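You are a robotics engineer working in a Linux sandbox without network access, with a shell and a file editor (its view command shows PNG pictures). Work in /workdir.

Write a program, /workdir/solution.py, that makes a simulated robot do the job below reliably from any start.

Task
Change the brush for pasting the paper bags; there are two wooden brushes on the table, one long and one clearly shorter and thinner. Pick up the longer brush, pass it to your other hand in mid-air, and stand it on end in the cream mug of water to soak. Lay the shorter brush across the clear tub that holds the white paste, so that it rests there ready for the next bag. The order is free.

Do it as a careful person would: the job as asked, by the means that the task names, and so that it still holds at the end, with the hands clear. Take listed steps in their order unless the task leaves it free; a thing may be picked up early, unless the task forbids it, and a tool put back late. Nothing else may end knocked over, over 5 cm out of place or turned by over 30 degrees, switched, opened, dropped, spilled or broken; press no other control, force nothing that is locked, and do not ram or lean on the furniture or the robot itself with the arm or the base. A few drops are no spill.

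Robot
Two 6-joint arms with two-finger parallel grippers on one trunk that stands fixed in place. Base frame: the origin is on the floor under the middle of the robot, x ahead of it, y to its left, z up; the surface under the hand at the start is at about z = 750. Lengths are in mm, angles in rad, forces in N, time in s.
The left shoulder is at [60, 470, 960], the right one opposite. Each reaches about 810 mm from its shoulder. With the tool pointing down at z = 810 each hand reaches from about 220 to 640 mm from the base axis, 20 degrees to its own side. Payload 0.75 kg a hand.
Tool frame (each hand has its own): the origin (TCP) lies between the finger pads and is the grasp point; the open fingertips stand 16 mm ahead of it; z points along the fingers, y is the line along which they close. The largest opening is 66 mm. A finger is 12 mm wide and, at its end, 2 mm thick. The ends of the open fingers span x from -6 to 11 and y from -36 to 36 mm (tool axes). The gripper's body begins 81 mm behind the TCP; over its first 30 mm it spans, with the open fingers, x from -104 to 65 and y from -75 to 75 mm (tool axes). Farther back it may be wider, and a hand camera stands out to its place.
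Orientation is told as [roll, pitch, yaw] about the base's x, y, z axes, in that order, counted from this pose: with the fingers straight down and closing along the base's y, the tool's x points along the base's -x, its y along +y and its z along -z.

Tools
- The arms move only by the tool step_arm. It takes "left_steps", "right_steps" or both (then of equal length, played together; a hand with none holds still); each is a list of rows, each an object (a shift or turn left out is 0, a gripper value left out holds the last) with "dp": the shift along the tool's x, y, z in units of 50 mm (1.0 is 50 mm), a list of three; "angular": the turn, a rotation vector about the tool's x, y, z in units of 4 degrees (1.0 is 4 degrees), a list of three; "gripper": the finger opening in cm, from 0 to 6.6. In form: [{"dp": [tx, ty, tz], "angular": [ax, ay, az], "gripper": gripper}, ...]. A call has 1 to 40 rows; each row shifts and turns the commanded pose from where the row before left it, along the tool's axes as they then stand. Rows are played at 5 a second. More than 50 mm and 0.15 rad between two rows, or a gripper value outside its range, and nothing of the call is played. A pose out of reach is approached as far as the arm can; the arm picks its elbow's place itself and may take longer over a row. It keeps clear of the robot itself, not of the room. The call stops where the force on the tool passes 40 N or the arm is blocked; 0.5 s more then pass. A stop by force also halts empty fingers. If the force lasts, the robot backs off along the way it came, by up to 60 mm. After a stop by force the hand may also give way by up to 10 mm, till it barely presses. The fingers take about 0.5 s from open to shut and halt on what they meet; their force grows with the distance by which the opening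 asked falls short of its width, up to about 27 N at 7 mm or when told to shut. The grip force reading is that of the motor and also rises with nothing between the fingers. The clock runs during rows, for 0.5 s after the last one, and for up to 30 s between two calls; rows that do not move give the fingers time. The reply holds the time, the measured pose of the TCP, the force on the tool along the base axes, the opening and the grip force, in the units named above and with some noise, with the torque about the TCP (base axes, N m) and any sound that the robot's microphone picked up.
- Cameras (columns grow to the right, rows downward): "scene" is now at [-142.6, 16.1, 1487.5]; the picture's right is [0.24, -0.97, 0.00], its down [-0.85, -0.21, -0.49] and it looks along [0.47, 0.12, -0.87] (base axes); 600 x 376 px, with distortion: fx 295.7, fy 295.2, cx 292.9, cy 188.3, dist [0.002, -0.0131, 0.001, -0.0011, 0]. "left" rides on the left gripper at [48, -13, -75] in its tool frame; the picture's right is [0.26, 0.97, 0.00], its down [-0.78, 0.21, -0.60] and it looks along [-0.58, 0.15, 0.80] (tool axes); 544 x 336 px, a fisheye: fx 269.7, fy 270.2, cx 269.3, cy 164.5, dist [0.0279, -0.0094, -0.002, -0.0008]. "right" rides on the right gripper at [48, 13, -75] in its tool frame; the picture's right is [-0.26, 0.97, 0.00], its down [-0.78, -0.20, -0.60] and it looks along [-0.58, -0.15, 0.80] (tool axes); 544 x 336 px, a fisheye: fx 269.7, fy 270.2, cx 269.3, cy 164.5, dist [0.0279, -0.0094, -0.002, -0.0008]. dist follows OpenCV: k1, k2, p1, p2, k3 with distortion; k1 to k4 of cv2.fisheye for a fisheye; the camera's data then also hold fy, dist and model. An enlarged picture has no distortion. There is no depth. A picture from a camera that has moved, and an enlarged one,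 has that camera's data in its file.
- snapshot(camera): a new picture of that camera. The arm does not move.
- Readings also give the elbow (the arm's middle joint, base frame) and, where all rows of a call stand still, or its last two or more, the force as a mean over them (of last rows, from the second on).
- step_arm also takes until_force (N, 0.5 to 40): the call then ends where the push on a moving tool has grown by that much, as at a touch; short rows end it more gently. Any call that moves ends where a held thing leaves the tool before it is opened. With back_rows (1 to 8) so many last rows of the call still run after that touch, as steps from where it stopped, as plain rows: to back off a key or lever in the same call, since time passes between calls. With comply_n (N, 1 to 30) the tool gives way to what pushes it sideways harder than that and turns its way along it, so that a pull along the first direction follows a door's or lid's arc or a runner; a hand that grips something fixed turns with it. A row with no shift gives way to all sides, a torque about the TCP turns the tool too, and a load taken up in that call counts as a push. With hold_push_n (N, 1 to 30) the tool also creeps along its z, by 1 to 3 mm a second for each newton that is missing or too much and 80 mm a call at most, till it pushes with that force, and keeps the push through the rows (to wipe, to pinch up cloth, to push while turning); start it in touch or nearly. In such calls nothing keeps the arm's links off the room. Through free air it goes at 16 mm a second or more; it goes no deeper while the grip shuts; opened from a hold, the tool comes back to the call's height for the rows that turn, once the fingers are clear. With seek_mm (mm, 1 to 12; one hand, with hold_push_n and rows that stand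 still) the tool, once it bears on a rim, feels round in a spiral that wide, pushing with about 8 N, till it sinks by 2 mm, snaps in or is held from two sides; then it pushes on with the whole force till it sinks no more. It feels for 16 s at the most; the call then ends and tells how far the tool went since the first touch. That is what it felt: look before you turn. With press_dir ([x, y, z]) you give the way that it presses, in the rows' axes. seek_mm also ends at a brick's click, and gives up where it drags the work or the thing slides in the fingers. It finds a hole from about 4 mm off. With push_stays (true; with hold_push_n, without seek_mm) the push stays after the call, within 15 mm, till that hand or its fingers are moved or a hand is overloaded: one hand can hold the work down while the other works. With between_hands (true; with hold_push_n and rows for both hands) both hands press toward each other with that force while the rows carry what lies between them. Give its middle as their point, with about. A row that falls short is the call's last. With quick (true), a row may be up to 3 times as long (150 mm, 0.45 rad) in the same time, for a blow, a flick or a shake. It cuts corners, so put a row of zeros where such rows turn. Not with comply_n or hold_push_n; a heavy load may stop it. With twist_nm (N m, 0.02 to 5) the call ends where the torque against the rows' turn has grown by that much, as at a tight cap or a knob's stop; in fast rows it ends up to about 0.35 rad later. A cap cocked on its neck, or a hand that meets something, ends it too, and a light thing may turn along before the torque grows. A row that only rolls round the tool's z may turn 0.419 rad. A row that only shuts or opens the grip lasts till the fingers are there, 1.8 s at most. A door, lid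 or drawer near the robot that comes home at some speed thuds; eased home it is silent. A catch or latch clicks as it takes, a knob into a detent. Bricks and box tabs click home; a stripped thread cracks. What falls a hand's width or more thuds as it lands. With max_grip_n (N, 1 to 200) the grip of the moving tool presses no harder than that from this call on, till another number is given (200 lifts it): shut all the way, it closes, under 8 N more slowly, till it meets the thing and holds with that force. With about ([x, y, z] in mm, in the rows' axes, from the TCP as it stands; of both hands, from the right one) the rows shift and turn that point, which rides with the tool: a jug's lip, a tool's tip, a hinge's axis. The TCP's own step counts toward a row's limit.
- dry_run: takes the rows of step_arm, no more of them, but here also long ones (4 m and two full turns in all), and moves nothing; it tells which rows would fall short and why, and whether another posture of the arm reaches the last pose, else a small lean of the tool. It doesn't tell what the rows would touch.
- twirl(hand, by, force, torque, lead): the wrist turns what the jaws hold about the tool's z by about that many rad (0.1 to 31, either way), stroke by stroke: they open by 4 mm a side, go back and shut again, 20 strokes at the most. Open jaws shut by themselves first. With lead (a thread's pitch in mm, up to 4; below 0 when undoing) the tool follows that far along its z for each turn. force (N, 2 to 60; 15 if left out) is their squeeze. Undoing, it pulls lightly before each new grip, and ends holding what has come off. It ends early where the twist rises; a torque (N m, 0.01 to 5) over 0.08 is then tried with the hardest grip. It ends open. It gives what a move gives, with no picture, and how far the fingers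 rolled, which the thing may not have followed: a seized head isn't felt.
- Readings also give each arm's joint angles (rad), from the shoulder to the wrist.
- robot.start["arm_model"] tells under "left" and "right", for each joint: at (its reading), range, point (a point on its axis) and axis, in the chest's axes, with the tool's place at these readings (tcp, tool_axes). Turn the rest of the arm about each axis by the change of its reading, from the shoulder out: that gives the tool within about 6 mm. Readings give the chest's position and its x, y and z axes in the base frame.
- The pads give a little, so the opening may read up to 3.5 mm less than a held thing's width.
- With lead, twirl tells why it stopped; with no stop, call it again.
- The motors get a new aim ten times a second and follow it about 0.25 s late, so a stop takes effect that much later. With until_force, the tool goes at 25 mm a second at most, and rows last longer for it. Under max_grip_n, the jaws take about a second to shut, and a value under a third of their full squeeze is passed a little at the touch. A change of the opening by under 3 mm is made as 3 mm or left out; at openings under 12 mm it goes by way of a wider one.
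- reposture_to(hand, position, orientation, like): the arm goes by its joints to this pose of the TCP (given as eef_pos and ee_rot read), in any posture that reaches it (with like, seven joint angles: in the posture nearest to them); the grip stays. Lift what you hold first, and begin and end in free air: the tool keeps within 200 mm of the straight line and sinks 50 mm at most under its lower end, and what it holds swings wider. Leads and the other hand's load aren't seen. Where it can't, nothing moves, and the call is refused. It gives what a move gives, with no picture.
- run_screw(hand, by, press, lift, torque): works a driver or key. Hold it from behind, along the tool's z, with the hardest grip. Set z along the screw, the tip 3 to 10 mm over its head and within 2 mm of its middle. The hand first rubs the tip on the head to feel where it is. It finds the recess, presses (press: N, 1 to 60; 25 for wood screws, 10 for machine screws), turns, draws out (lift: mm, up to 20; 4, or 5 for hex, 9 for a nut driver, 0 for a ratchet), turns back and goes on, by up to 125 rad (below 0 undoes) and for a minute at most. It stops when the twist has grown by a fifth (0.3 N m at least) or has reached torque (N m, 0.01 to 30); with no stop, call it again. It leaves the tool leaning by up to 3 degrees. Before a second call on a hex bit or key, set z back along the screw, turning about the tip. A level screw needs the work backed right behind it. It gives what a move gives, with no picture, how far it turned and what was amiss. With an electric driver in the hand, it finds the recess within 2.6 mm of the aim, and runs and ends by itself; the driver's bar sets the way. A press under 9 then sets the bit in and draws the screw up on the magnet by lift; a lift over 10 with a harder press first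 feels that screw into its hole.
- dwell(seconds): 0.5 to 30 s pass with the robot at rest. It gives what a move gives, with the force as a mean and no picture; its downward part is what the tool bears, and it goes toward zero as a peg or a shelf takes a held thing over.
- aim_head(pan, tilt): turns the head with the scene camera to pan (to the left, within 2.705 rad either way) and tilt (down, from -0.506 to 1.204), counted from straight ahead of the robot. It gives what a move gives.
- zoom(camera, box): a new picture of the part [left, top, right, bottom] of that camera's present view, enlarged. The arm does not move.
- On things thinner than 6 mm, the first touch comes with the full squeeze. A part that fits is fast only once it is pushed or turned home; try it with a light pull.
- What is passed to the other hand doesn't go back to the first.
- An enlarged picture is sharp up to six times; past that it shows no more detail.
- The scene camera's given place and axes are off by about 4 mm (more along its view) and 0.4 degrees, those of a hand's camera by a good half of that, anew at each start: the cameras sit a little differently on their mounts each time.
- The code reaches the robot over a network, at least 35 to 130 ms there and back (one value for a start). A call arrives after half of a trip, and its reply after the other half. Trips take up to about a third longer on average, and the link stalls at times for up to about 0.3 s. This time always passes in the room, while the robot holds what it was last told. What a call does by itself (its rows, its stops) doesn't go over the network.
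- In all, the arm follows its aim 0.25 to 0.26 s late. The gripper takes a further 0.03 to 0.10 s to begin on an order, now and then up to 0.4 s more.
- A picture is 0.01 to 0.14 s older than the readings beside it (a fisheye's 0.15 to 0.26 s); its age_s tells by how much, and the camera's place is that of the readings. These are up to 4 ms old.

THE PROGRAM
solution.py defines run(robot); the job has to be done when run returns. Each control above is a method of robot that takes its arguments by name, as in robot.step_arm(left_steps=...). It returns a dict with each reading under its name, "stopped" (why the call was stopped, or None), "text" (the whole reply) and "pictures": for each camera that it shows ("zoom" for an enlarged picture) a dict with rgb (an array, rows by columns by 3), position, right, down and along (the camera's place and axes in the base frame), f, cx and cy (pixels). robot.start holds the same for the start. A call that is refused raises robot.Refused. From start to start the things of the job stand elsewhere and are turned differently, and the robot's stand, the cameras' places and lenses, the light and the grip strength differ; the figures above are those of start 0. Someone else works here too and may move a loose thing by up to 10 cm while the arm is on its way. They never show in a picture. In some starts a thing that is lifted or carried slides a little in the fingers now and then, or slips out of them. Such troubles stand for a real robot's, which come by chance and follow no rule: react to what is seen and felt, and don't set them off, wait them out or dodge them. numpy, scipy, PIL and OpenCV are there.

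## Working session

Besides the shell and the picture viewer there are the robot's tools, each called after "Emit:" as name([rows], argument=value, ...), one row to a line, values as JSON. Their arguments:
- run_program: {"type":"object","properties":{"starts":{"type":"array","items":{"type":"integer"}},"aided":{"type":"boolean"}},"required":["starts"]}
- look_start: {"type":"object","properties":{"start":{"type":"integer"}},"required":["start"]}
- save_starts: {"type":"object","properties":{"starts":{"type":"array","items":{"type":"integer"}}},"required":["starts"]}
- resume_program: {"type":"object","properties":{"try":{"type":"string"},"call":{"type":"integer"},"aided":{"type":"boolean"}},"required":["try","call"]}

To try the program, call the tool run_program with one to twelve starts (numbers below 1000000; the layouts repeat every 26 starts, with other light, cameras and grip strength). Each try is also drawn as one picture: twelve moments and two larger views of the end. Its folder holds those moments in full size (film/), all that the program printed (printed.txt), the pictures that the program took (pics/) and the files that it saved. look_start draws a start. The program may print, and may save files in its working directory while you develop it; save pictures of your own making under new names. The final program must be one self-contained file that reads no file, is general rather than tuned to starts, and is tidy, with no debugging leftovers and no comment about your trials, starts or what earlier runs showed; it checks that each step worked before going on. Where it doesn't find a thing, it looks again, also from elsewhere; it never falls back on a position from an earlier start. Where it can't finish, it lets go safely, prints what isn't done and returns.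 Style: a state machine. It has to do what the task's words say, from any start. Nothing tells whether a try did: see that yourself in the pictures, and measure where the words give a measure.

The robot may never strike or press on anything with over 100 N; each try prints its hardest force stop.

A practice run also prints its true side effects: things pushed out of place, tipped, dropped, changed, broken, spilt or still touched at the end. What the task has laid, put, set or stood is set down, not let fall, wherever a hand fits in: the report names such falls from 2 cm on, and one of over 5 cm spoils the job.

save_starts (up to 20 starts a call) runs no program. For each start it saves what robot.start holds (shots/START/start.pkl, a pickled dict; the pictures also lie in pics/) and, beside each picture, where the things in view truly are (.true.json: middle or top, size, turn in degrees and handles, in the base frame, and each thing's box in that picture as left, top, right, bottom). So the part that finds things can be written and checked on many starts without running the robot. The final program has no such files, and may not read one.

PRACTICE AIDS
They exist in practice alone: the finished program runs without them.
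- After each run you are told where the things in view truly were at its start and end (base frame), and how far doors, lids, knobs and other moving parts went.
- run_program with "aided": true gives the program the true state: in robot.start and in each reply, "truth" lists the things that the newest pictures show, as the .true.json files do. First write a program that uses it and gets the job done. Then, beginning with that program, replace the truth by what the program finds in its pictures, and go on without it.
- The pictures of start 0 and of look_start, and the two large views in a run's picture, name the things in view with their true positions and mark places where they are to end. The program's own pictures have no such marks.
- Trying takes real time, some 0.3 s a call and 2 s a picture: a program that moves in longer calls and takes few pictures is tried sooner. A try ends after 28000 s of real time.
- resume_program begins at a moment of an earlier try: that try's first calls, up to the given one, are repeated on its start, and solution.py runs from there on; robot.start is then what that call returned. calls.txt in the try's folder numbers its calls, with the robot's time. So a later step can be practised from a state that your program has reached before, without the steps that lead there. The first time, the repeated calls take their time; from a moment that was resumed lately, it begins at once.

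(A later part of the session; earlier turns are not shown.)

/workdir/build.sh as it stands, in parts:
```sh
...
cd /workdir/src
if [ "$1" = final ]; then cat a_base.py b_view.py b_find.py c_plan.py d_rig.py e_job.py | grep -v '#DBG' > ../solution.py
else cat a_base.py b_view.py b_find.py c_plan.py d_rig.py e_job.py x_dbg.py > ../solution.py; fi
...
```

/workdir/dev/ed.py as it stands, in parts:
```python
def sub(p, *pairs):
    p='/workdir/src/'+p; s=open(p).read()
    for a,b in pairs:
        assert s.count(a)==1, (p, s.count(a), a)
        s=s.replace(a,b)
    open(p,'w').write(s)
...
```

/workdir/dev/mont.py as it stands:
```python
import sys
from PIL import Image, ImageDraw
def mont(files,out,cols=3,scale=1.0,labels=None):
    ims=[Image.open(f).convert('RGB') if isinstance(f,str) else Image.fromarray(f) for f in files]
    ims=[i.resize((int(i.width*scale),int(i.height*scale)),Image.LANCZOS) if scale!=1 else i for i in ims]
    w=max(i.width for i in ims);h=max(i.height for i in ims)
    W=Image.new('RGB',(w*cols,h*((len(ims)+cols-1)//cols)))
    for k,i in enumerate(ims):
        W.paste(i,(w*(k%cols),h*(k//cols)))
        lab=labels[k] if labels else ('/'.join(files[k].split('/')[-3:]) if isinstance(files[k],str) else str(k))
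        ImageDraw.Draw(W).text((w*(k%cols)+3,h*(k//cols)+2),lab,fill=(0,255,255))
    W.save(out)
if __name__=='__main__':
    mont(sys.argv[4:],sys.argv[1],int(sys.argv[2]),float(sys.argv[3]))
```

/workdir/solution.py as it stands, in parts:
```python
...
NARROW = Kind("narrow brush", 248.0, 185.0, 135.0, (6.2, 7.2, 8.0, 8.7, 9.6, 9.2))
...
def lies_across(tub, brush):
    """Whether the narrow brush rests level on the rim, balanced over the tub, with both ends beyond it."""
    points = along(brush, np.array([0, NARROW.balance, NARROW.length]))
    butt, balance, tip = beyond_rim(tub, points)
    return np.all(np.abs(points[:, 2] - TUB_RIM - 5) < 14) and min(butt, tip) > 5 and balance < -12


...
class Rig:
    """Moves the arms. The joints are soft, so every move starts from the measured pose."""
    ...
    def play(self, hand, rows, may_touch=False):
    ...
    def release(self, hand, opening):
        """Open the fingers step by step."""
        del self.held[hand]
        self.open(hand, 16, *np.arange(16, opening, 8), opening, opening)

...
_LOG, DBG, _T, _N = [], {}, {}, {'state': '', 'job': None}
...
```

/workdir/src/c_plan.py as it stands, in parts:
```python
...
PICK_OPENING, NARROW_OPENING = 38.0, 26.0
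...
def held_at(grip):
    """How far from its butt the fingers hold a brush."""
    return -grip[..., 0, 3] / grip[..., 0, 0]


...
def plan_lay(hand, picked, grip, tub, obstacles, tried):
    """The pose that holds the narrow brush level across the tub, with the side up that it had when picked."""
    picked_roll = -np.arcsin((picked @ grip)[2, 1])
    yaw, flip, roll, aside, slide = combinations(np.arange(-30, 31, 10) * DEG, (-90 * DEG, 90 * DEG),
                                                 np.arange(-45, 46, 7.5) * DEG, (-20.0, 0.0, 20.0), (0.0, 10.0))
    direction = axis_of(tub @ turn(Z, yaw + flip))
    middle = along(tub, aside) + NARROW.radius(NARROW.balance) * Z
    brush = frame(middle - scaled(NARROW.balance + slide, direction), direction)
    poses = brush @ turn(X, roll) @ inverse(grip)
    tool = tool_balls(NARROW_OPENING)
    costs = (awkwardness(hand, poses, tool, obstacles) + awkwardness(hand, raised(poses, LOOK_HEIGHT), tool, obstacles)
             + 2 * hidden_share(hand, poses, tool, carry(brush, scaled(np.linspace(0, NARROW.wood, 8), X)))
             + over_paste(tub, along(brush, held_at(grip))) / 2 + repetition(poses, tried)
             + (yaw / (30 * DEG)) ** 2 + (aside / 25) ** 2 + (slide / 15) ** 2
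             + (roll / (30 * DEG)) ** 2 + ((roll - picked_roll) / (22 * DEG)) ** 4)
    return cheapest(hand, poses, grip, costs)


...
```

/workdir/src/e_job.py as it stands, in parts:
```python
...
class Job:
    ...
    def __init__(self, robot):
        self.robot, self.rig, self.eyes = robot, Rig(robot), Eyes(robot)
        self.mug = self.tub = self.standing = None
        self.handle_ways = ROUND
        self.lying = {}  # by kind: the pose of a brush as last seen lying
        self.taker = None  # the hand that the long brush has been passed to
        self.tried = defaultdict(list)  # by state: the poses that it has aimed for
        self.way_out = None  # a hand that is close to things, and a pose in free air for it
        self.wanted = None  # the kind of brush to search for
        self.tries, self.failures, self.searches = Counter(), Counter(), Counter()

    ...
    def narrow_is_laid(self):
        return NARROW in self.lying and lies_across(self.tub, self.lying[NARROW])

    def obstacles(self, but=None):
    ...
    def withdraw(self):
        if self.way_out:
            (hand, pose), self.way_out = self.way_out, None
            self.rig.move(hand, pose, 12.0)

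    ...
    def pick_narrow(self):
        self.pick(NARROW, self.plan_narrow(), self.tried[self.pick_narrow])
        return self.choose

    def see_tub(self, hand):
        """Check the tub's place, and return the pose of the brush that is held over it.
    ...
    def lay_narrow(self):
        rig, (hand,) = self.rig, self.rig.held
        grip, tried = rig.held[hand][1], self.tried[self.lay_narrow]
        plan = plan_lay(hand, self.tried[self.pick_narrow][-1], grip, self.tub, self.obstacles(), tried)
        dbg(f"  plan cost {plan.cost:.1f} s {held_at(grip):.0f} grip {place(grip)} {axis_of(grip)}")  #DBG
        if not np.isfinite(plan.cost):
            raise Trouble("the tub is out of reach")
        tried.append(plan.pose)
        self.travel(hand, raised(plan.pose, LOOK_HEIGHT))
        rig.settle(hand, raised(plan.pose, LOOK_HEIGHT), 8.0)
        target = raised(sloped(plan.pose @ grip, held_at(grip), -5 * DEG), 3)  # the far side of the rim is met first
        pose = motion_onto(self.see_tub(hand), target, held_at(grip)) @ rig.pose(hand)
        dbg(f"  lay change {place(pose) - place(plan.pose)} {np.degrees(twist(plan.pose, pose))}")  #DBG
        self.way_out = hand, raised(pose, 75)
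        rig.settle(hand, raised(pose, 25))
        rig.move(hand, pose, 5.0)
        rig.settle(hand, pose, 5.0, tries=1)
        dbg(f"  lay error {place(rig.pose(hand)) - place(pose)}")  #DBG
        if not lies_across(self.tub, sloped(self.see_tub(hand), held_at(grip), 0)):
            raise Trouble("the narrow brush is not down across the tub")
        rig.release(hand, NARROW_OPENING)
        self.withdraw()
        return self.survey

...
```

```bash
cd /workdir && for s in 44 70 96; do awk '/STATE lay_narrow/{f=1} /STATE survey/{f=0} f' runs/025_start$s/dbg.txt | grep -v 'pic#\|tub score\|measure' | cut -c1-130; done; python3 dev/mont.py /tmp/m.png 3 0.85 $(for s in 44 70 96; do ls runs/025_start$s/pics/*zoom.png | tail -6 | head -2; done) $(for s in 44 70 96; do ls runs/025_start$s/pics/*zoom.png | tail -4 | head -1; done)
```

```text
STATE lay_narrow t130 cpu19
  plan cost 7.0 s 143 grip [133.8  -0.   65.1] [-0.9 -0.  -0.4]
      t134 l n14 p[471.7 115.9 918.3] q[-43  27  82   9  51 132] F[ 15 -15  -1] w8.3 g33.3 
  held mid[496.3 118.9 906.3] yaw-179.1 el0.8 TRUE [487.0, 114.0, 910.0] yaw-179.0 el5 foot895.0
  lay change [-1.8 -4.3  1. ] [-1.9  4.6  2.5]
      t138 l n8 p[479.7 108.9 870.5] q[-45  30  89  20  35 123] F[ 4 -4  6] w8.3 g33.2 
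      t139 l n5 p[472.9 111.6 850.2] q[-45  31  91  20  34 123] F[ 3 -3  5] w8.3 g32.6 
      t142 l n9 p[472.7 110.4 826.2] q[-45  34  91  20  32 123] F[-1  2  6] w8.3 g32.7 
  lay error [-0.2 -1.   1.5]
  held mid[500.8 114.9 817.8] yaw178.4 el-6.7 TRUE [489.0, 109.0, 817.0] yaw179.0 el6 foot799.0
      t145 l n6 p[473.1 110.9 824.3] q[-45  34  91  21  32 121] F[0 0 5] w24.3 g0.1 
      t148 l n10 p[466.5 115.1 873.8] q[-45  29  89  16  41 127] F[-1  1 -8] w24.3 g0.1 
STATE lay_narrow t130 cpu15
  plan cost 7.1 s 137 grip [128.5  -0.   61. ] [-0.9 -0.  -0.4]
      t133 l n14 p[470.7 116.6 917.1] q[-46  32  73  17  64 119] F[ 16 -18  -1] w8.2 g21.2 
  held None TRUE [477.0, 117.0, 905.0] yaw-171.0 el5 foot890.0
  lay change [-1.  -0.   2.6] [-0.6  5.  -0.2]
      t137 l n8 p[474.1 116.8 873.1] q[-48  33  83  28  51 107] F[ 3 -2  5] w8.2 g20.8 
      t138 l n5 p[470.3 119.6 845.1] q[-48  36  83  27  51 107] F[-10  12   2] w8.2 g21.1 
      t140 l n4 p[470.6 117.8 847.3] q[-48  36  82  28  51 107] F[-10  12   0] w8.2 g21.4 
      t141 l n4 p[471.3 116.8 848.3] q[-48  36  82  28  51 107] F[-4  3  1] w8.2 g21.3 
      t144 l n8 p[473.5 113.6 833. ] q[-48  37  83  29  48 106] F[-2  1  6] w8.2 g20.9 
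      t145 l n4 p[472.1 116.6 827.6] q[-48  37  83  29  47 105] F[ 2 -4  7] w8.2 g20.3 
  lay error [ 0.5 -1.1  2.4]
  held None TRUE [480.0, 119.0, 815.0] yaw-169.0 el5 foot800.0
      t148 l n6 p[472.1 118.6 824.6] q[-48  38  84  29  47 104] F[ 2 -4  4] w24.2 g0.1 
      t151 l n10 p[468.4 122.5 876.6] q[-48  33  80  25  57 111] F[ 0  0 -8] w24.2 g0.0 
STATE lay_narrow t128 cpu15
  plan cost 7.2 s 145 grip [137.1   0.   56. ] [-0.9  0.  -0.3]
      t132 l n14 p[459.3 105.  915.9] q[-48  33  72  16  66 118] F[ 16 -19   0] w8.2 g32.9 
  held None TRUE [470.0, 106.0, 904.0] yaw-170.0 el4 foot891.0
  lay change [-0.8 -0.   2.7] [-0.6  5.  -0.2]
      t135 l n8 p[466.  106.3 869.2] q[-49  34  81  25  52 108] F[ 2 -2  6] w8.2 g32.0 
      t137 l n5 p[461.6 108.4 847. ] q[-49  36  81  25  52 108] F[-1  1  4] w8.2 g32.9 
      t139 l n8 p[462.4 106.  825.6] q[-49  38  81  26  49 106] F[ 1 -1  7] w8.2 g33.2 
  lay error [ 1.  -1.5  3.1]
  held None TRUE [474.0, 109.0, 813.0] yaw-169.0 el4 foot799.0
      t143 l n6 p[461.5 106.9 821.8] q[-49  39  82  27  49 106] F[0 0 5] w24.2 g0.0 
      t145 l n10 p[456.6 110.7 873.6] q[-49  34  78  23  59 112] F[-2  2 -9] w24.2 g0.0 
```

View /tmp/m.png

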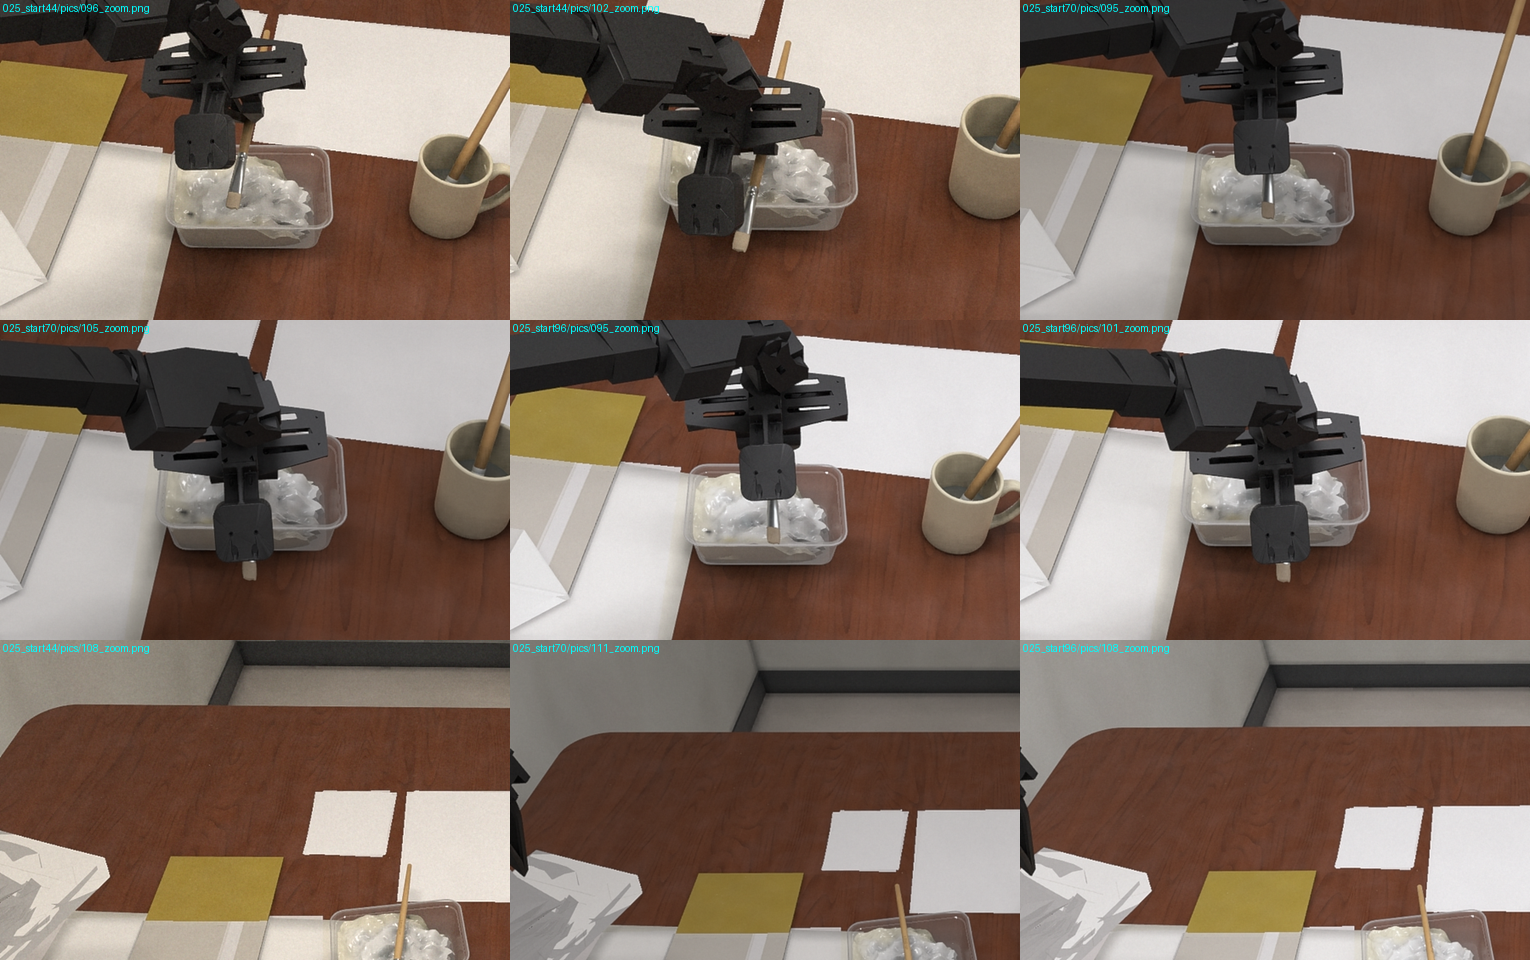

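```bash
cd /workdir && python3 - <<'E'
import sys; sys.path.insert(0,'dev')
from ed import *
sub('c_plan.py',('held_at(grip))) / 2 + repetition','held_at(grip))) / 3 + repetition'))
sub('e_job.py',('''        return NARROW in self.lying and lies_across(self.tub, self.lying[NARROW])
''','''        return self.set_down and NARROW in self.lying and lies_across(self.tub, self.lying[NARROW])
'''),
('''        self.tried = defaultdict''','''        self.set_down = False  # the narrow brush was last let go on the tub; it did not fall there
        self.tried = defaultdict'''),
('''self.tried[self.pick_narrow])
        return self.choose
''','''self.tried[self.pick_narrow])
        self.set_down = False
        return self.choose
'''),
('''        rig.release(hand, NARROW_OPENING)
        self.withdraw()
''','''        self.set_down = True
        rig.release(hand, NARROW_OPENING)
        self.withdraw()
'''))
E
cat > dev/x_drop.py <<'E'

# test hook: drop the held brush at a chosen point
_SCEN = SCENARIOS
_follow, _done = Rig.follow, []
def _hook(self, hand, poses, pace, may_touch=False):
    key = int(self.robot.start['left_eef_pos'][0] * 10 + self.robot.start['right_eef_pos'][1] * 10) % len(_SCEN)
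    st, share = _SCEN[key]
    if not _done and _N['state'] == st and hand in self.held and len(poses) > 3:
        _done.append(1); print('HOOK', st, share)
        k = max(1, int(len(poses) * share) - 1)
        _follow(self, hand, poses[:k + 1], pace)
        self.robot.step_arm(**{hand + '_steps': [{'gripper': 2.5}, {}]})
        self.play(hand, [{'gripper': 0}, {}])
    return _follow(self, hand, poses, pace, may_touch)
Rig.follow = _hook
E
hook(){ ./build.sh; sed "s/SCENARIOS/$1/" dev/x_drop.py >> solution.py; }; hook "[('pass_on',0.3),('pass_on',1.0),('stand_long',0.4),('stand_long',1.0),('lay_narrow',0.6),('lay_narrow',1.0)]"; tail -14 solution.py | head -3
```

```text
1592 ../solution.py
# test hook: drop the held brush at a chosen point
_SCEN = [('pass_on',0.3),('pass_on',1.0),('stand_long',0.4),('stand_long',1.0),('lay_narrow',0.6),('lay_narrow',1.0)]
_follow, _done = Rig.follow, []
```

Emit:
run_program(starts=[57,58,59,62,63,64,65,66], aided=true)

```text
start 57: the program ran to its end; ended at 267 s after 152 calls; force stops 0; side effects: none; picture: runs/026_start57/film.png
truly, at the start (base frame, mm): paste brush middle [464.0, 113.0, 811.0], turned 64.0 degrees; mug middle [461.0, -114.0, 797.0], turned -159.0 degrees; narrow brush middle [288.0, -77.0, 755.0], turned -112.0 degrees; paste tub middle [479.0, 113.0, 778.0], turned -81.0 degrees; starch paste middle [474.0, 127.0, 769.0]; half-made paper bag middle [418.0, 408.0, 754.0]; card mat middle [425.0, 412.0, 750.0], its own corners [[288.0, 641.0, 750.0], [276.0, 188.0, 750.0], [559.0, 201.0, 750.0], [575.0, 618.0, 750.0]], 100% lying open; paper sheet under the former middle [416.0, 442.0, 751.0], its own corners [[263.0, 668.0, 750.0], [274.0, 199.0, 751.0], [569.0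, 239.0, 751.0], [558.0, 660.0, 750.0]], 100% lying open; cardboard former middle [503.0, 409.0, 753.0], turned -90.0 degrees; bone folder middle [492.0, -239.0, 753.0], turned -18.0 degrees
truly, at the end (base frame, mm): paste brush middle [504.0, -48.0, 899.0], turned -121.0 degrees; mug middle [461.0, -114.0, 797.0], turned -159.0 degrees; narrow brush middle [468.0, 109.0, 810.0], turned 10.0 degrees; paste tub middle [479.0, 114.0, 778.0], turned -81.0 degrees; paper sheet under the former middle [416.0, 442.0, 751.0], its own corners [[263.0, 668.0, 750.0], [274.0, 199.0, 751.0], [569.0, 239.0, 751.0], [558.0, 660.0, 750.0]], 100% lying open; half-made paper bag middle [418.0, 408.0, 754.0]; card mat middle [425.0, 412.0, 750.0], its own corners [[288.0, 641.0, 750.0], [276.0, 188.0, 750.0], [559.0, 201.0, 750.0], [575.0, 618.0, 750.0]], 100% lying open; cardboard former middle [503.0, 409.0, 753.0], turned -90.0 degrees; bone folder middle [492.0, -239.0, 753.0], turned -18.0 degrees
HOOK pass_on 1.0
pass_on: the long brush slipped out of the left hand
pick_narrow: the narrow brush slipped out of the left hand
lay_narrow: the narrow brush slipped out of the left hand
Done.

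start 58: the program ran to its end; ended at 187 s after 112 calls; force stops 0; side effects: none; picture: runs/026_start58/film.png
truly, at the start (base frame, mm): paste brush middle [414.0, 163.0, 811.0], turned 64.0 degrees; mug middle [440.0, -48.0, 797.0], turned -90.0 degrees; narrow brush middle [238.0, 90.0, 755.0], turned -76.0 degrees; paste tub middle [429.0, 163.0, 778.0], turned -81.0 degrees; starch paste middle [424.0, 177.0, 769.0]; bone folder middle [442.0, -189.0, 753.0], turned -18.0 degrees; half-made paper bag middle [368.0, 458.0, 754.0]; cardboard former middle [453.0, 459.0, 753.0], turned -90.0 degrees; card mat middle [375.0, 462.0, 750.0], its own corners [[238.0, 691.0, 750.0], [226.0, 238.0, 750.0], [509.0, 251.0, 750.0], [525.0, 668.0, 750.0]], 100% lying open; paper sheet under the former middle [366.0, 492.0, 751.0], its own corners [[213.0, 718.0, 750.0], [224.0, 249.0, 751.0], [519.0, 289.0, 751.0], [508.0, 710.0, 750.0]], 100% lying open; spare blank middle [681.0, -34.0, 751.0], its own corners [[551.0, 178.0, 751.0], [546.0, -242.0, 751.0], [811.0, -245.0, 751.0], [816.0, 175.0, 751.0]], 100% lying open; spare blank middle [683.0, -38.0, 752.0], its own corners [[555.0, 175.0, 752.0], [546.0, -245.0, 752.0], [811.0, -250.0, 752.0], [820.0, 170.0, 752.0]], 100% lying open; spare blank middle [683.0, -35.0, 750.0], its own corners [[556.0, 178.0, 750.0], [546.0, -242.0, 750.0], [811.0, -249.0, 751.0], [821.0, 171.0, 750.0]], 100% lying open; spare blank middle [684.0, -28.0, 751.0], its own corners [[549.0, 181.0, 751.0], [554.0, -239.0, 751.0], [819.0, -237.0, 751.0], [814.0, 183.0, 751.0]], 100% lying open; spare blank middle [689.0, -28.0, 751.0], its own corners [[553.0, 180.0, 751.0], [560.0, -240.0, 751.0], [825.0, -236.0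, 751.0], [818.0, 184.0, 751.0]], 100% lying open; spare blank middle [687.0, -40.0, 750.0], its own corners [[550.0, 166.0, 750.0], [560.0, -253.0, 750.0], [825.0, -247.0, 750.0], [814.0, 173.0, 750.0]], 100% lying open
truly, at the end (base frame, mm): paste brush middle [474.0, -85.0, 899.0], turned 127.0 degrees; mug middle [440.0, -48.0, 797.0], turned -90.0 degrees; narrow brush middle [425.0, 161.0, 810.0], turned -172.0 degrees; paste tub middle [428.0, 164.0, 778.0], turned -81.0 degrees; half-made paper bag middle [368.0, 458.0, 754.0]; paper sheet under the former middle [366.0, 492.0, 751.0], its own corners [[213.0, 718.0, 750.0], [224.0, 249.0, 751.0], [519.0, 289.0, 751.0], [508.0, 710.0, 750.0]], 100% lying open; card mat middle [375.0, 462.0, 750.0], its own corners [[238.0, 691.0, 750.0], [226.0, 238.0, 750.0], [509.0, 251.0, 750.0], [525.0, 668.0, 750.0]], 100% lying open; cardboard former middle [453.0, 459.0, 753.0], turned -90.0 degrees; starch paste middle [421.0, 179.0, 770.0]
HOOK lay_narrow 0.6
lay_narrow: the narrow brush slipped out of the left hand
Done.

start 59: the program ran to its end; ended at 167 s after 93 calls; force stops 0; side effects: brush was dropped, not set down; picture: runs/026_start59/film.png
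truly, at the start (base frame, mm): paste brush middle [464.0, 13.0, 811.0], turned 64.0 degrees; mug middle [487.0, -227.0, 797.0], turned 168.0 degrees; narrow brush middle [320.0, -27.0, 755.0], turned -63.0 degrees; paste tub middle [479.0, 13.0, 778.0], turned -81.0 degrees; starch paste middle [474.0, 27.0, 769.0]; half-made paper bag middle [418.0, 308.0, 754.0]; card mat middle [425.0, 312.0, 750.0], its own corners [[288.0, 541.0, 750.0], [276.0, 88.0, 750.0], [559.0, 101.0, 750.0], [575.0, 518.0, 750.0]], 100% lying open; paper sheet under the former middle [416.0, 342.0, 751.0], its own corners [[263.0, 568.0, 750.0], [274.0, 99.0, 751.0], [569.0, 139.0, 751.0], [558.0, 560.0, 750.0]], 100% lying open; cardboard former middle [503.0, 309.0, 753.0], turned -90.0 degrees
truly, at the end (base frame, mm): paste brush middle [534.0, -317.0, 905.0], turned 108.0 degrees; mug middle [488.0, -227.0, 797.0], turned 168.0 degrees; narrow brush middle [473.0, 12.0, 810.0], turned 0.0 degrees; paste tub middle [479.0, 14.0, 778.0], turned -81.0 degrees; paper sheet under the former middle [416.0, 342.0, 751.0], its own corners [[263.0, 568.0, 750.0], [274.0, 99.0, 751.0], [569.0, 139.0, 751.0], [558.0, 560.0, 750.0]], 100% lying open; half-made paper bag middle [418.0, 308.0, 754.0]; card mat middle [425.0, 312.0, 750.0], its own corners [[288.0, 541.0, 750.0], [276.0, 88.0, 750.0], [559.0, 101.0, 750.0], [575.0, 518.0, 750.0]], 100% lying open; bone folder middle [492.0, -339.0, 753.0], turned -18.0 degrees; cardboard former middle [503.0, 309.0, 753.0], turned -90.0 degrees; paper bag middle [525.0, 661.0, 752.0]; paper bag middle [550.0, 700.0, 782.0]; paper bag middle [528.0, 708.0, 775.0]; paper bag middle [529.0, 703.0, 771.0]; paper bag middle [528.0, 700.0, 768.0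]; paper bag middle [523.0, 699.0, 764.0]; paper bag middle [542.0, 705.0, 778.0]
HOOK stand_long 1.0
stand_long: the long brush slipped out of the right hand
Done.

start 62: the program ran to its end; ended at 184 s after 106 calls; force stops 0; side effects: none; picture: runs/026_start62/film.png
truly, at the start (base frame, mm): paste brush middle [464.0, 113.0, 811.0], turned 64.0 degrees; mug middle [457.0, -120.0, 797.0], turned 88.0 degrees; narrow brush middle [335.0, -11.0, 755.0], turned -100.0 degrees; paste tub middle [479.0, 114.0, 778.0], turned -81.0 degrees; starch paste middle [474.0, 127.0, 769.0]; bone folder middle [492.0, -239.0, 753.0], turned -18.0 degrees; half-made paper bag middle [418.0, 408.0, 754.0]; card mat middle [425.0, 412.0, 750.0], its own corners [[288.0, 641.0, 750.0], [276.0, 188.0, 750.0], [559.0, 201.0, 750.0], [575.0, 618.0, 750.0]], 100% lying open; paper sheet under the former middle [416.0, 442.0, 751.0], its own corners [[263.0, 668.0, 750.0], [274.0, 199.0, 751.0], [569.0, 239.0, 751.0], [558.0, 660.0, 750.0]], 100% lying open
truly, at the end (base frame, mm): paste brush middle [493.0, -83.0, 903.0], turned -130.0 degrees; mug middle [457.0, -120.0, 797.0], turned 88.0 degrees; narrow brush middle [463.0, 113.0, 810.0], turned -1.0 degrees; paste tub middle [479.0, 114.0, 778.0], turned -81.0 degrees; paper sheet under the former middle [416.0, 442.0, 751.0], its own corners [[263.0, 668.0, 750.0], [274.0, 199.0, 751.0], [569.0, 239.0, 751.0], [558.0, 660.0, 750.0]], 100% lying open; half-made paper bag middle [418.0, 408.0, 754.0]; card mat middle [425.0, 412.0, 750.0], its own corners [[288.0, 641.0, 750.0], [276.0, 188.0, 750.0], [559.0, 201.0, 750.0], [575.0, 618.0, 750.0]], 100% lying open; cardboard former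 middle [503.0, 409.0, 753.0], turned -90.0 degrees; bone folder middle [492.0, -239.0, 753.0], turned -18.0 degrees
HOOK pass_on 0.3
pass_on: the long brush slipped out of the left hand
Done.

start 63: the program ran to its end; ended at 207 s after 118 calls; force stops 0; side effects: none; picture: runs/026_start63/film.png
truly, at the start (base frame, mm): paste brush middle [414.0, 163.0, 811.0], turned 64.0 degrees; mug middle [463.0, -100.0, 797.0], turned 177.0 degrees; narrow brush middle [234.0, 76.0, 755.0], turned 100.0 degrees; paste tub middle [429.0, 163.0, 778.0], turned -81.0 degrees; starch paste middle [424.0, 177.0, 769.0]; bone folder middle [442.0, -189.0, 753.0], turned -18.0 degrees; half-made paper bag middle [368.0, 458.0, 754.0]; card mat middle [375.0, 462.0, 750.0], its own corners [[238.0, 691.0, 750.0], [226.0, 238.0, 750.0], [509.0, 251.0, 750.0], [525.0, 668.0, 750.0]], 100% lying open; cardboard former middle [453.0, 459.0, 753.0], turned -90.0 degrees; paper sheet under the former middle [366.0, 492.0, 751.0], its own corners [[213.0, 718.0, 750.0], [224.0, 249.0, 751.0], [519.0, 289.0, 751.0], [508.0, 710.0, 750.0]], 100% lying open; spare blank middle [681.0, -34.0, 751.0], its own corners [[551.0, 178.0, 751.0], [546.0, -242.0, 751.0], [811.0, -245.0, 751.0], [816.0, 175.0, 751.0]], 100% lying open; spare blank middle [683.0, -38.0, 752.0], its own corners [[555.0, 175.0, 752.0], [546.0, -245.0, 752.0], [811.0, -250.0, 752.0], [820.0, 170.0, 752.0]], 100% lying open; spare blank middle [683.0, -35.0, 750.0], its own corners [[556.0, 178.0, 750.0], [546.0, -242.0, 750.0], [811.0, -249.0, 751.0], [821.0, 171.0, 750.0]], 100% lying open; spare blank middle [684.0, -28.0, 751.0], its own corners [[549.0, 181.0, 751.0], [554.0, -239.0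, 751.0], [819.0, -237.0, 751.0], [814.0, 183.0, 751.0]], 100% lying open; spare blank middle [689.0, -28.0, 751.0], its own corners [[553.0, 180.0, 751.0], [560.0, -240.0, 751.0], [825.0, -236.0, 751.0], [818.0, 184.0, 751.0]], 100% lying open; spare blank middle [687.0, -40.0, 750.0], its own corners [[550.0, 166.0, 750.0], [560.0, -253.0, 750.0], [825.0, -247.0, 750.0], [814.0, 173.0, 750.0]], 100% lying open
truly, at the end (base frame, mm): paste brush middle [531.0, -141.0, 898.0], turned 142.0 degrees; mug middle [463.0, -100.0, 797.0], turned 177.0 degrees; narrow brush middle [440.0, 162.0, 810.0], turned -161.0 degrees; paste tub middle [428.0, 164.0, 778.0], turned -81.0 degrees; half-made paper bag middle [368.0, 458.0, 754.0]; paper sheet under the former middle [366.0, 492.0, 751.0], its own corners [[213.0, 718.0, 750.0], [224.0, 249.0, 751.0], [519.0, 289.0, 751.0], [508.0, 710.0, 750.0]], 100% lying open; card mat middle [375.0, 462.0, 750.0], its own corners [[238.0, 691.0, 750.0], [226.0, 238.0, 750.0], [509.0, 251.0, 750.0], [525.0, 668.0, 750.0]], 100% lying open; cardboard former middle [453.0, 459.0, 753.0], turned -90.0 degrees; starch paste middle [426.0, 175.0, 770.0]; bone folder middle [442.0, -189.0, 753.0], turned -18.0 degrees
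HOOK lay_narrow 0.6
lay_narrow: the narrow brush slipped out of the left hand
Done.

start 64: the program ran to its end; ended at 223 s after 121 calls; force stops 0; side effects: narrow brush tipped; narrow brush was dropped, not set down; brush was dropped, not set down; picture: runs/026_start64/film.png
truly, at the start (base frame, mm): paste brush middle [414.0, 63.0, 811.0], turned 64.0 degrees; mug middle [448.0, -184.0, 797.0], turned 87.0 degrees; narrow brush middle [221.0, -20.0, 755.0], turned -92.0 degrees; paste tub middle [429.0, 64.0, 778.0], turned -81.0 degrees; starch paste middle [424.0, 77.0, 769.0]; half-made paper bag middle [368.0, 358.0, 754.0]; card mat middle [375.0, 362.0, 750.0], its own corners [[238.0, 591.0, 750.0], [226.0, 138.0, 750.0], [509.0, 151.0, 750.0], [525.0, 568.0, 750.0]], 100% lying open; cardboard former middle [453.0, 359.0, 753.0], turned -90.0 degrees; paper sheet under the former middle [366.0, 392.0, 751.0], its own corners [[213.0, 618.0, 750.0], [224.0, 149.0, 751.0], [519.0, 189.0, 751.0], [508.0, 610.0, 750.0]], 100% lying open; bone folder middle [442.0, -289.0, 753.0], turned -18.0 degrees
truly, at the end (base frame, mm): paste brush middle [495.0, -245.0, 898.0], turned 138.0 degrees; mug middle [448.0, -184.0, 797.0], turned 87.0 degrees; paste tub middle [429.0, 64.0, 778.0], turned -81.0 degrees; paper sheet under the former middle [366.0, 392.0, 751.0], its own corners [[213.0, 618.0, 750.0], [224.0, 149.0, 751.0], [519.0, 189.0, 751.0], [508.0, 610.0, 750.0]], 100% lying open; half-made paper bag middle [368.0, 358.0, 754.0]; card mat middle [375.0, 362.0, 750.0], its own corners [[238.0, 591.0, 750.0], [226.0, 138.0, 750.0], [509.0, 151.0, 750.0], [525.0, 568.0, 750.0]], 100% lying open; cardboard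 former middle [453.0, 359.0, 753.0], turned -90.0 degrees; bone folder middle [442.0, -289.0, 753.0], turned -18.0 degrees; paper bag middle [475.0, 711.0, 752.0]; paper bag middle [500.0, 750.0, 782.0]; paper bag middle [478.0, 758.0, 775.0]; paper bag middle [479.0, 753.0, 771.0]; paper bag middle [478.0, 750.0, 768.0]; paper bag middle [492.0, 755.0, 778.0]; paper bag middle [473.0, 749.0, 764.0]; paper bag middle [474.0, 746.0, 761.0]
HOOK stand_long 1.0
stand_long: the long brush slipped out of the right hand
pick_narrow: the narrow brush slipped out of the left hand
search: the narrow brush is not found
search: the narrow brush is not found
Not done: the narrow brush is not seen lying across the tub

start 65: the program ran to its end; ended at 192 s after 113 calls; force stops 0; side effects: none; picture: runs/026_start65/film.png
truly, at the start (base frame, mm): paste brush middle [514.0, 163.0, 811.0], turned 64.0 degrees; mug middle [525.0, -75.0, 797.0], turned -75.0 degrees; narrow brush middle [357.0, 110.0, 755.0], turned 110.0 degrees; paste tub middle [529.0, 163.0, 778.0], turned -81.0 degrees; bone folder middle [542.0, -189.0, 753.0], turned -18.0 degrees; starch paste middle [524.0, 177.0, 769.0]
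truly, at the end (base frame, mm): paste brush middle [499.0, -120.0, 901.0], turned 70.0 degrees; mug middle [525.0, -75.0, 797.0], turned -75.0 degrees; narrow brush middle [515.0, 164.0, 810.0], turned -3.0 degrees; paste tub middle [529.0, 164.0, 778.0], turned -81.0 degrees; half-made paper bag middle [468.0, 458.0, 754.0]; paper sheet under the former middle [466.0, 492.0, 751.0], its own corners [[313.0, 718.0, 750.0], [324.0, 249.0, 751.0], [619.0, 289.0, 751.0], [608.0, 710.0, 750.0]], 100% lying open; card mat middle [475.0, 462.0, 750.0], its own corners [[338.0, 691.0, 750.0], [326.0, 238.0, 750.0], [609.0, 251.0, 750.0], [625.0, 668.0, 750.0]], 100% lying open; cardboard former middle [553.0, 459.0, 753.0], turned -90.0 degrees
HOOK pass_on 0.3
pass_on: the long brush slipped out of the left hand
Done.

start 66: the program ran to its end; ended at 203 s after 117 calls; force stops 0; side effects: narrow brush was dropped, not set down; narrow brush was let fall 10 cm into its place; picture: runs/026_start66/film.png
truly, at the start (base frame, mm): paste brush middle [414.0, 163.0, 811.0], turned 64.0 degrees; mug middle [384.0, -75.0, 797.0], turned -109.0 degrees; narrow brush middle [243.0, 78.0, 755.0], turned -94.0 degrees; paste tub middle [429.0, 163.0, 778.0], turned -81.0 degrees; starch paste middle [424.0, 177.0, 769.0]; bone folder middle [442.0, -189.0, 753.0], turned -18.0 degrees
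truly, at the end (base frame, mm): paste brush middle [454.0, -61.0, 898.0], turned 177.0 degrees; mug middle [384.0, -75.0, 797.0], turned -109.0 degrees; narrow brush middle [438.0, 169.0, 811.0], turned -173.0 degrees; paste tub middle [428.0, 164.0, 778.0], turned -81.0 degrees; half-made paper bag middle [368.0, 458.0, 754.0]; paper sheet under the former middle [366.0, 492.0, 751.0], its own corners [[213.0, 718.0, 750.0], [224.0, 249.0, 751.0], [519.0, 289.0, 751.0], [508.0, 710.0, 750.0]], 100% lying open; card mat middle [375.0, 462.0, 750.0], its own corners [[238.0, 691.0, 750.0], [226.0, 238.0, 750.0], [509.0, 251.0, 750.0], [525.0, 668.0, 750.0]], 100% lying open; cardboard former middle [453.0, 459.0, 753.0], turned -90.0 degrees; starch paste middle [432.0, 165.0, 771.0]
HOOK lay_narrow 1.0
lay_narrow: the narrow brush slipped out of the left hand
Done.
```

```bash
cd /workdir && F='pic#\|mug share\|tub score\|standing score\|measure\|TEXT\|handle\|  mug \|  tub \|  long '; awk '/STATE pick_narrow/{f=1} /STATE search/{if(f)exit} f' runs/026_start64/dbg.txt | grep -v "$F" | cut -c1-170 | head -50; echo; awk '/STATE pick_narrow/{f=1} f' runs/026_start57/dbg.txt | grep -v "$F" | cut -c1-170 | head -90
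```

```text
STATE pick_narrow t78 cpu11
  plan left cost 1.9+1.8 s 45 z [-0.2  0.  -1. ]
      t86 l n2 p[ 338.   472.8 1075.6] q[  2 -15 103  -3  92   2] F[ 2  0 -1] w37.6 g0.1 
      t90 l n17 p[247.3  70.1 851.3] q[-61  29  89 -10  68  35] F[-3  6  3] w37.6 g0.1 
      t92 l n5 p[239.   63.6 830.2] q[-62  31  90 -11  64  35] F[ 3 -4  5] w37.6 g0.1 
  standoff 65.0 error [2.9 5.1 1.9] moved [ 6.5  1.2 -2. ]
      t94 l n6 p[234.3  66.  789.9] q[-62  35  93 -13  59  42] F[0 1 4] w37.6 g0.2 
  standoff 28.0 error [ 0.8 -0.5 -1.5] moved [ 4.7  1.4 -1.7]
      t95 l n2 p[233.9  66.1 789.5] q[-62  35  93 -13  59  42] F[ 2 -2  4] w25.6 g0.1 
      t97 l n6 p[230.5  66.7 766.7] q[-62  38  94 -13  55  43] F[ 2  0 16] w24.8 g0.0 
  standoff 0 error [ 0.1 -2.1  1.9] moved [ 4.4  1.5 -0.5]
      t98 l n2 p[230.8  65.8 764.7] q[-62  38  94 -13  54  43] F[ 6 -7 12] w6.4 g26.4 
   NOTE heard: thud, thud
  TROUBLE the narrow brush slipped out of the left hand
STATE recover t102 cpu15
      t103 l n2 p[231.1  73.  838.1] q[-62  30  91 -12  68  41] F[-4  6  0] w26.0 g0.0 
      t104 l n5 p[242.7  67.  843.2] q[-61  30  90 -11  67  41] F[-7 11 -1] w26.0 g0.1 
STATE survey t104 cpu15
      t108 l n17 p[ 345.1  470.7 1072.1] q[  1 -14 103  -1  92   1] F[13 -1  5] w26.0 g0.0 
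  narrow None TRUE [159.0, 38.0, 51.0] yaw-70.0 el2 foot41.0

STATE pick_narrow t138 cpu20
  plan left cost 1.0+1.8 s 45 z [ 0.  0. -1.]
      t147 l n2 p[ 337.6  475.5 1082.8] q[  3 -16 103  -2  93   2] F[5 1 0] w37.8 g0.0 
      t151 l n19 p[322.3   4.1 845.1] q[-61  44  64   1  73  50] F[-10  19   2] w37.8 g0.1 
      t153 l n5 p[322.1  -3.1 832.2] q[-61  46  62   0  72  51] F[-11  21   2] w37.8 g0.1 
  standoff 65.0 error [ 3.1 -0.9  6.2] moved [ 0.2  2.9 -5. ]
      t155 l n6 p[323.4  -5.3 793.8] q[-61  49  65   0  66  51] F[ 2 -6  5] w37.8 g0.1 
      t156 l n4 p[322.   -0.3 787.2] q[-61  49  66   0  65  51] F[-3  5  3] w37.8 g0.0 
  standoff 28.0 error [ 0.6 -0.9 -3. ] moved [-0.8  3.3 -3.8]
      t157 l n2 p[322.   -0.1 787. ] q[-61  49  66   0  65  51] F[-4  4  2] w25.9 g0.0 
      t159 l n6 p[322.7  -0.3 763.9] q[-61  51  66   0  63  51] F[ 2 -4 11] w25.4 g0.0 
  standoff 0 error [ 0.3 -1.7  1.4] moved [-1.   3.3 -3.5]
      t160 l n2 p[325.   -1.3 763.9] q[-61  51  66   0  62  51] F[  7 -11   9] w6.5 g32.9 
  TROUBLE the narrow brush slipped out of the left hand
STATE recover t164 cpu23
      t165 l n2 p[319.    6.8 827.6] q[-61  46  64   0  73  51] F[ 2 -4  0] w25.9 g0.2 
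      t167 l n5 p[320.8   3.7 827.9] q[-61  46  64   0  72  51] F[ 5 -8 -5] w25.9 g0.1 
STATE survey t167 cpu23
      t171 l n19 p[ 340.9  475.1 1077.7] q[  3 -15 103  -3  92   3] F[13  0  5] w25.9 g0.1 
  narrow mid[294.  -64.4 755. ] yaw-113.0 el0.0 TRUE [288.0, -65.0, 755.0] yaw-113.0 el1 foot748.0
STATE pick_narrow t171 cpu27
  plan left cost 1.7+2.0 s 45 z [ 0.  0. -1.]
      t182 l n2 p[ 339.5  475.5 1076.9] q[  3 -15 103  -3  92   3] F[4 0 3] w38.1 g0.1 
      t186 l n19 p[329.3  11.7 850.8] q[ -60   43   64    1   74 -128] F[-11  20   0] w38.1 g0.0 
      t188 l n5 p[329.8   5.2 836.1] q[ -60   44   65    1   70 -128] F[ 3 -5  5] w38.1 g0.1 
      t189 l n4 p[324.9   9.7 827.4] q[ -60   44   67    0   69 -127] F[ 6 -8  4] w38.1 g0.1 
  standoff 65.0 error [ 6.7  1.6 -2.9] moved [-4.1 -4.1 -0.7]
      t191 l n6 p[320.    4.5 794.7] q[ -61   47   68    0   65 -127] F[-2  4  4] w38.1 g0.0 
  standoff 28.0 error [ 0.  -0.3 -0.9] moved [-4.7 -3.9  1.6]
      t193 l n2 p[319.2   4.4 793.2] q[ -61   47   68    0   65 -128] F[-8 14  2] w25.9 g0.1 
      t195 l n6 p[320.2   2.3 766.8] q[ -61   50   68    0   62 -128] F[ 2 -3  5] w25.9 g0.0 
      t196 l n4 p[320.3   2.4 765.5] q[ -61   50   68    0   62 -128] F[ 3 -6  5] w25.9 g0.1 
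      t198 l n4 p[320.3   2.2 763.7] q[ -61   50   68    0   61 -128] F[ 3 -1  9] w25.9 g0.1 
      t199 l n4 p[320.5   2.1 763.7] q[ -61   50   68    0   62 -128] F[-5 12 10] w25.7 g0.0 
  standoff 0 error [-2.   1.3 -4. ] moved [-4.9 -3.8  1.7]
      t200 l n2 p[322.5   1.3 763.5] q[ -61   50   68    0   61 -128] F[-6 10 10] w6.8 g32.6 
      t203 l n12 p[316.8   9.1 830. ] q[ -61   45   65    0   73 -128] F[-1  4 -9] w6.8 g32.6 
STATE lay_narrow t203 cpu31
  plan cost 2.0 s 38 grip [-37.6   0.    3.5] [1.  0.  0.1]
  TROUBLE the narrow brush slipped out of the left hand
STATE recover t206 cpu31
STATE survey t206 cpu31
      t210 l n17 p[ 341.6  470.  1075.8] q[  1 -15 103  -1  92   1] F[12  0  5] w0.0 g25.6 
  narrow mid[329.8  41.4 755. ] yaw-115.0 el0.0 TRUE [324.0, 40.0, 755.0] yaw-115.0 el1 foot748.0
STATE pick_narrow t210 cpu34
  plan left cost 1.0+1.8 s 45 z [ 0.  0. -1.]
      t219 l n2 p[ 340.4  470.2 1075.2] q[  1 -15 103  -1  92   1] F[3 0 3] w38.1 g0.0 
      t224 l n18 p[365.2 120.1 853.5] q[-49  30  88   1  63  65] F[-10  13   1] w38.1 g0.1 
      t225 l n5 p[365.3 109.2 834.6] q[-50  32  88   1  59  65] F[ 4 -2  6] w38.1 g0.0 
      t227 l n4 p[361.5 111.5 830.9] q[-50  32  89   0  59  65] F[-2  1  3] w38.1 g0.1 
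  standoff 65.0 error [ 3.9 -2.1 -0.5] moved [-1.9  2.9  0.4]
      t229 l n6 p[359.7 115.2 795. ] q[-50  35  90   0  55  65] F[-2  2  5] w38.1 g0.0 
  standoff 28.0 error [1.3 0.5 0.6] moved [-2.5  3.1  0.4]
      t230 l n2 p[359.8 115.2 794.7] q[-50  35  90   0  55  65] F[-1  0  4] w25.9 g0.1 
      t232 l n7 p[362.2 116.1 764.7] q[-49  39  91   0  50  65] F[ 5 -7  8] w25.7 g0.0 
      t234 l n4 p[362.4 116.  764.7] q[-49  39  91   0  50  65] F[ 0 -1 12] w25.4 g0.1 
  standoff 0 error [-0.5 -1.9  0.5] moved [-2.7  3.3 -1.8]
      t235 l n2 p[363.8 115.9 764.6] q[-49  39  91   0  49  65] F[-1 -1 10] w6.2 g33.6 
      t238 l n12 p[357.5 121.8 835.5] q[-49  31  89   0  62  65] F[ -2   2 -10] w6.2 g33.1 
STATE lay_narrow t238 cpu37
  plan cost 1.8 s 44 grip [43.5 -0.   9.5] [-1. -0.  0.]
      t246 l n35 p[393.7  95.6 936.8] q[-49  29  72   3  76 -59] F[-13  16  -3] w6.2 g32.7 
      t248 l n5 p[394.3  91.  917.1] q[-49  31  72   2  75 -59] F[-12  15  -2] w6.2 g33.1 
  held mid[484.  103.5 905.6] yaw8.6 el-0.4 TRUE [478.0, 105.0, 907.0] yaw9.0 el0 foot901.0
  lay change [-8.7 -0.4  3.3] [ 0.5  5.  -0.7]
      t252 l n8 p[387.   89.7 855.4] q[-49  36  76  -2  68 -57] F[ 0 -1  5] w6.2 g32.9 
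      t253 l n4 p[384.5  92.6 849.8] q[-48  36  77  -3  67 -57] F[ 1 -3  5] w6.2 g32.6 
      t255 l n8 p[384.9  93.9 825.8] q[-48  38  78  -3  65 -57] F[ 4 -5  6] w6.2 g33.2 
  lay error [-0.2  0.8  0.4]
  held mid[469.4 106.1 806.3] yaw9.2 el-5.6 TRUE [467.0, 109.0, 812.0] yaw10.0 el2 foot804.0
      t259 l n6 p[384.7  94.5 825.1] q[-48  38  79  -3  65 -57] F[-3  4  1] w24.3 g0.1 
      t262 l n10 p[381.9  97.6 878.5] q[-48  35  74  -2  75 -57] F[-1  2 -8] w24.3 g0.1 
STATE survey t262 cpu38
      t265 l n15 p[ 340.4  472.6 1082.1] q[  2 -16 102  -3  92   2] F[13 -1  6] w24.3 g0.1 
  narrow mid[472.2 106.5 811. ] yaw9.4 el0.0 TRUE [468.0, 109.0, 810.0] yaw10.0 el0 foot805.0
```

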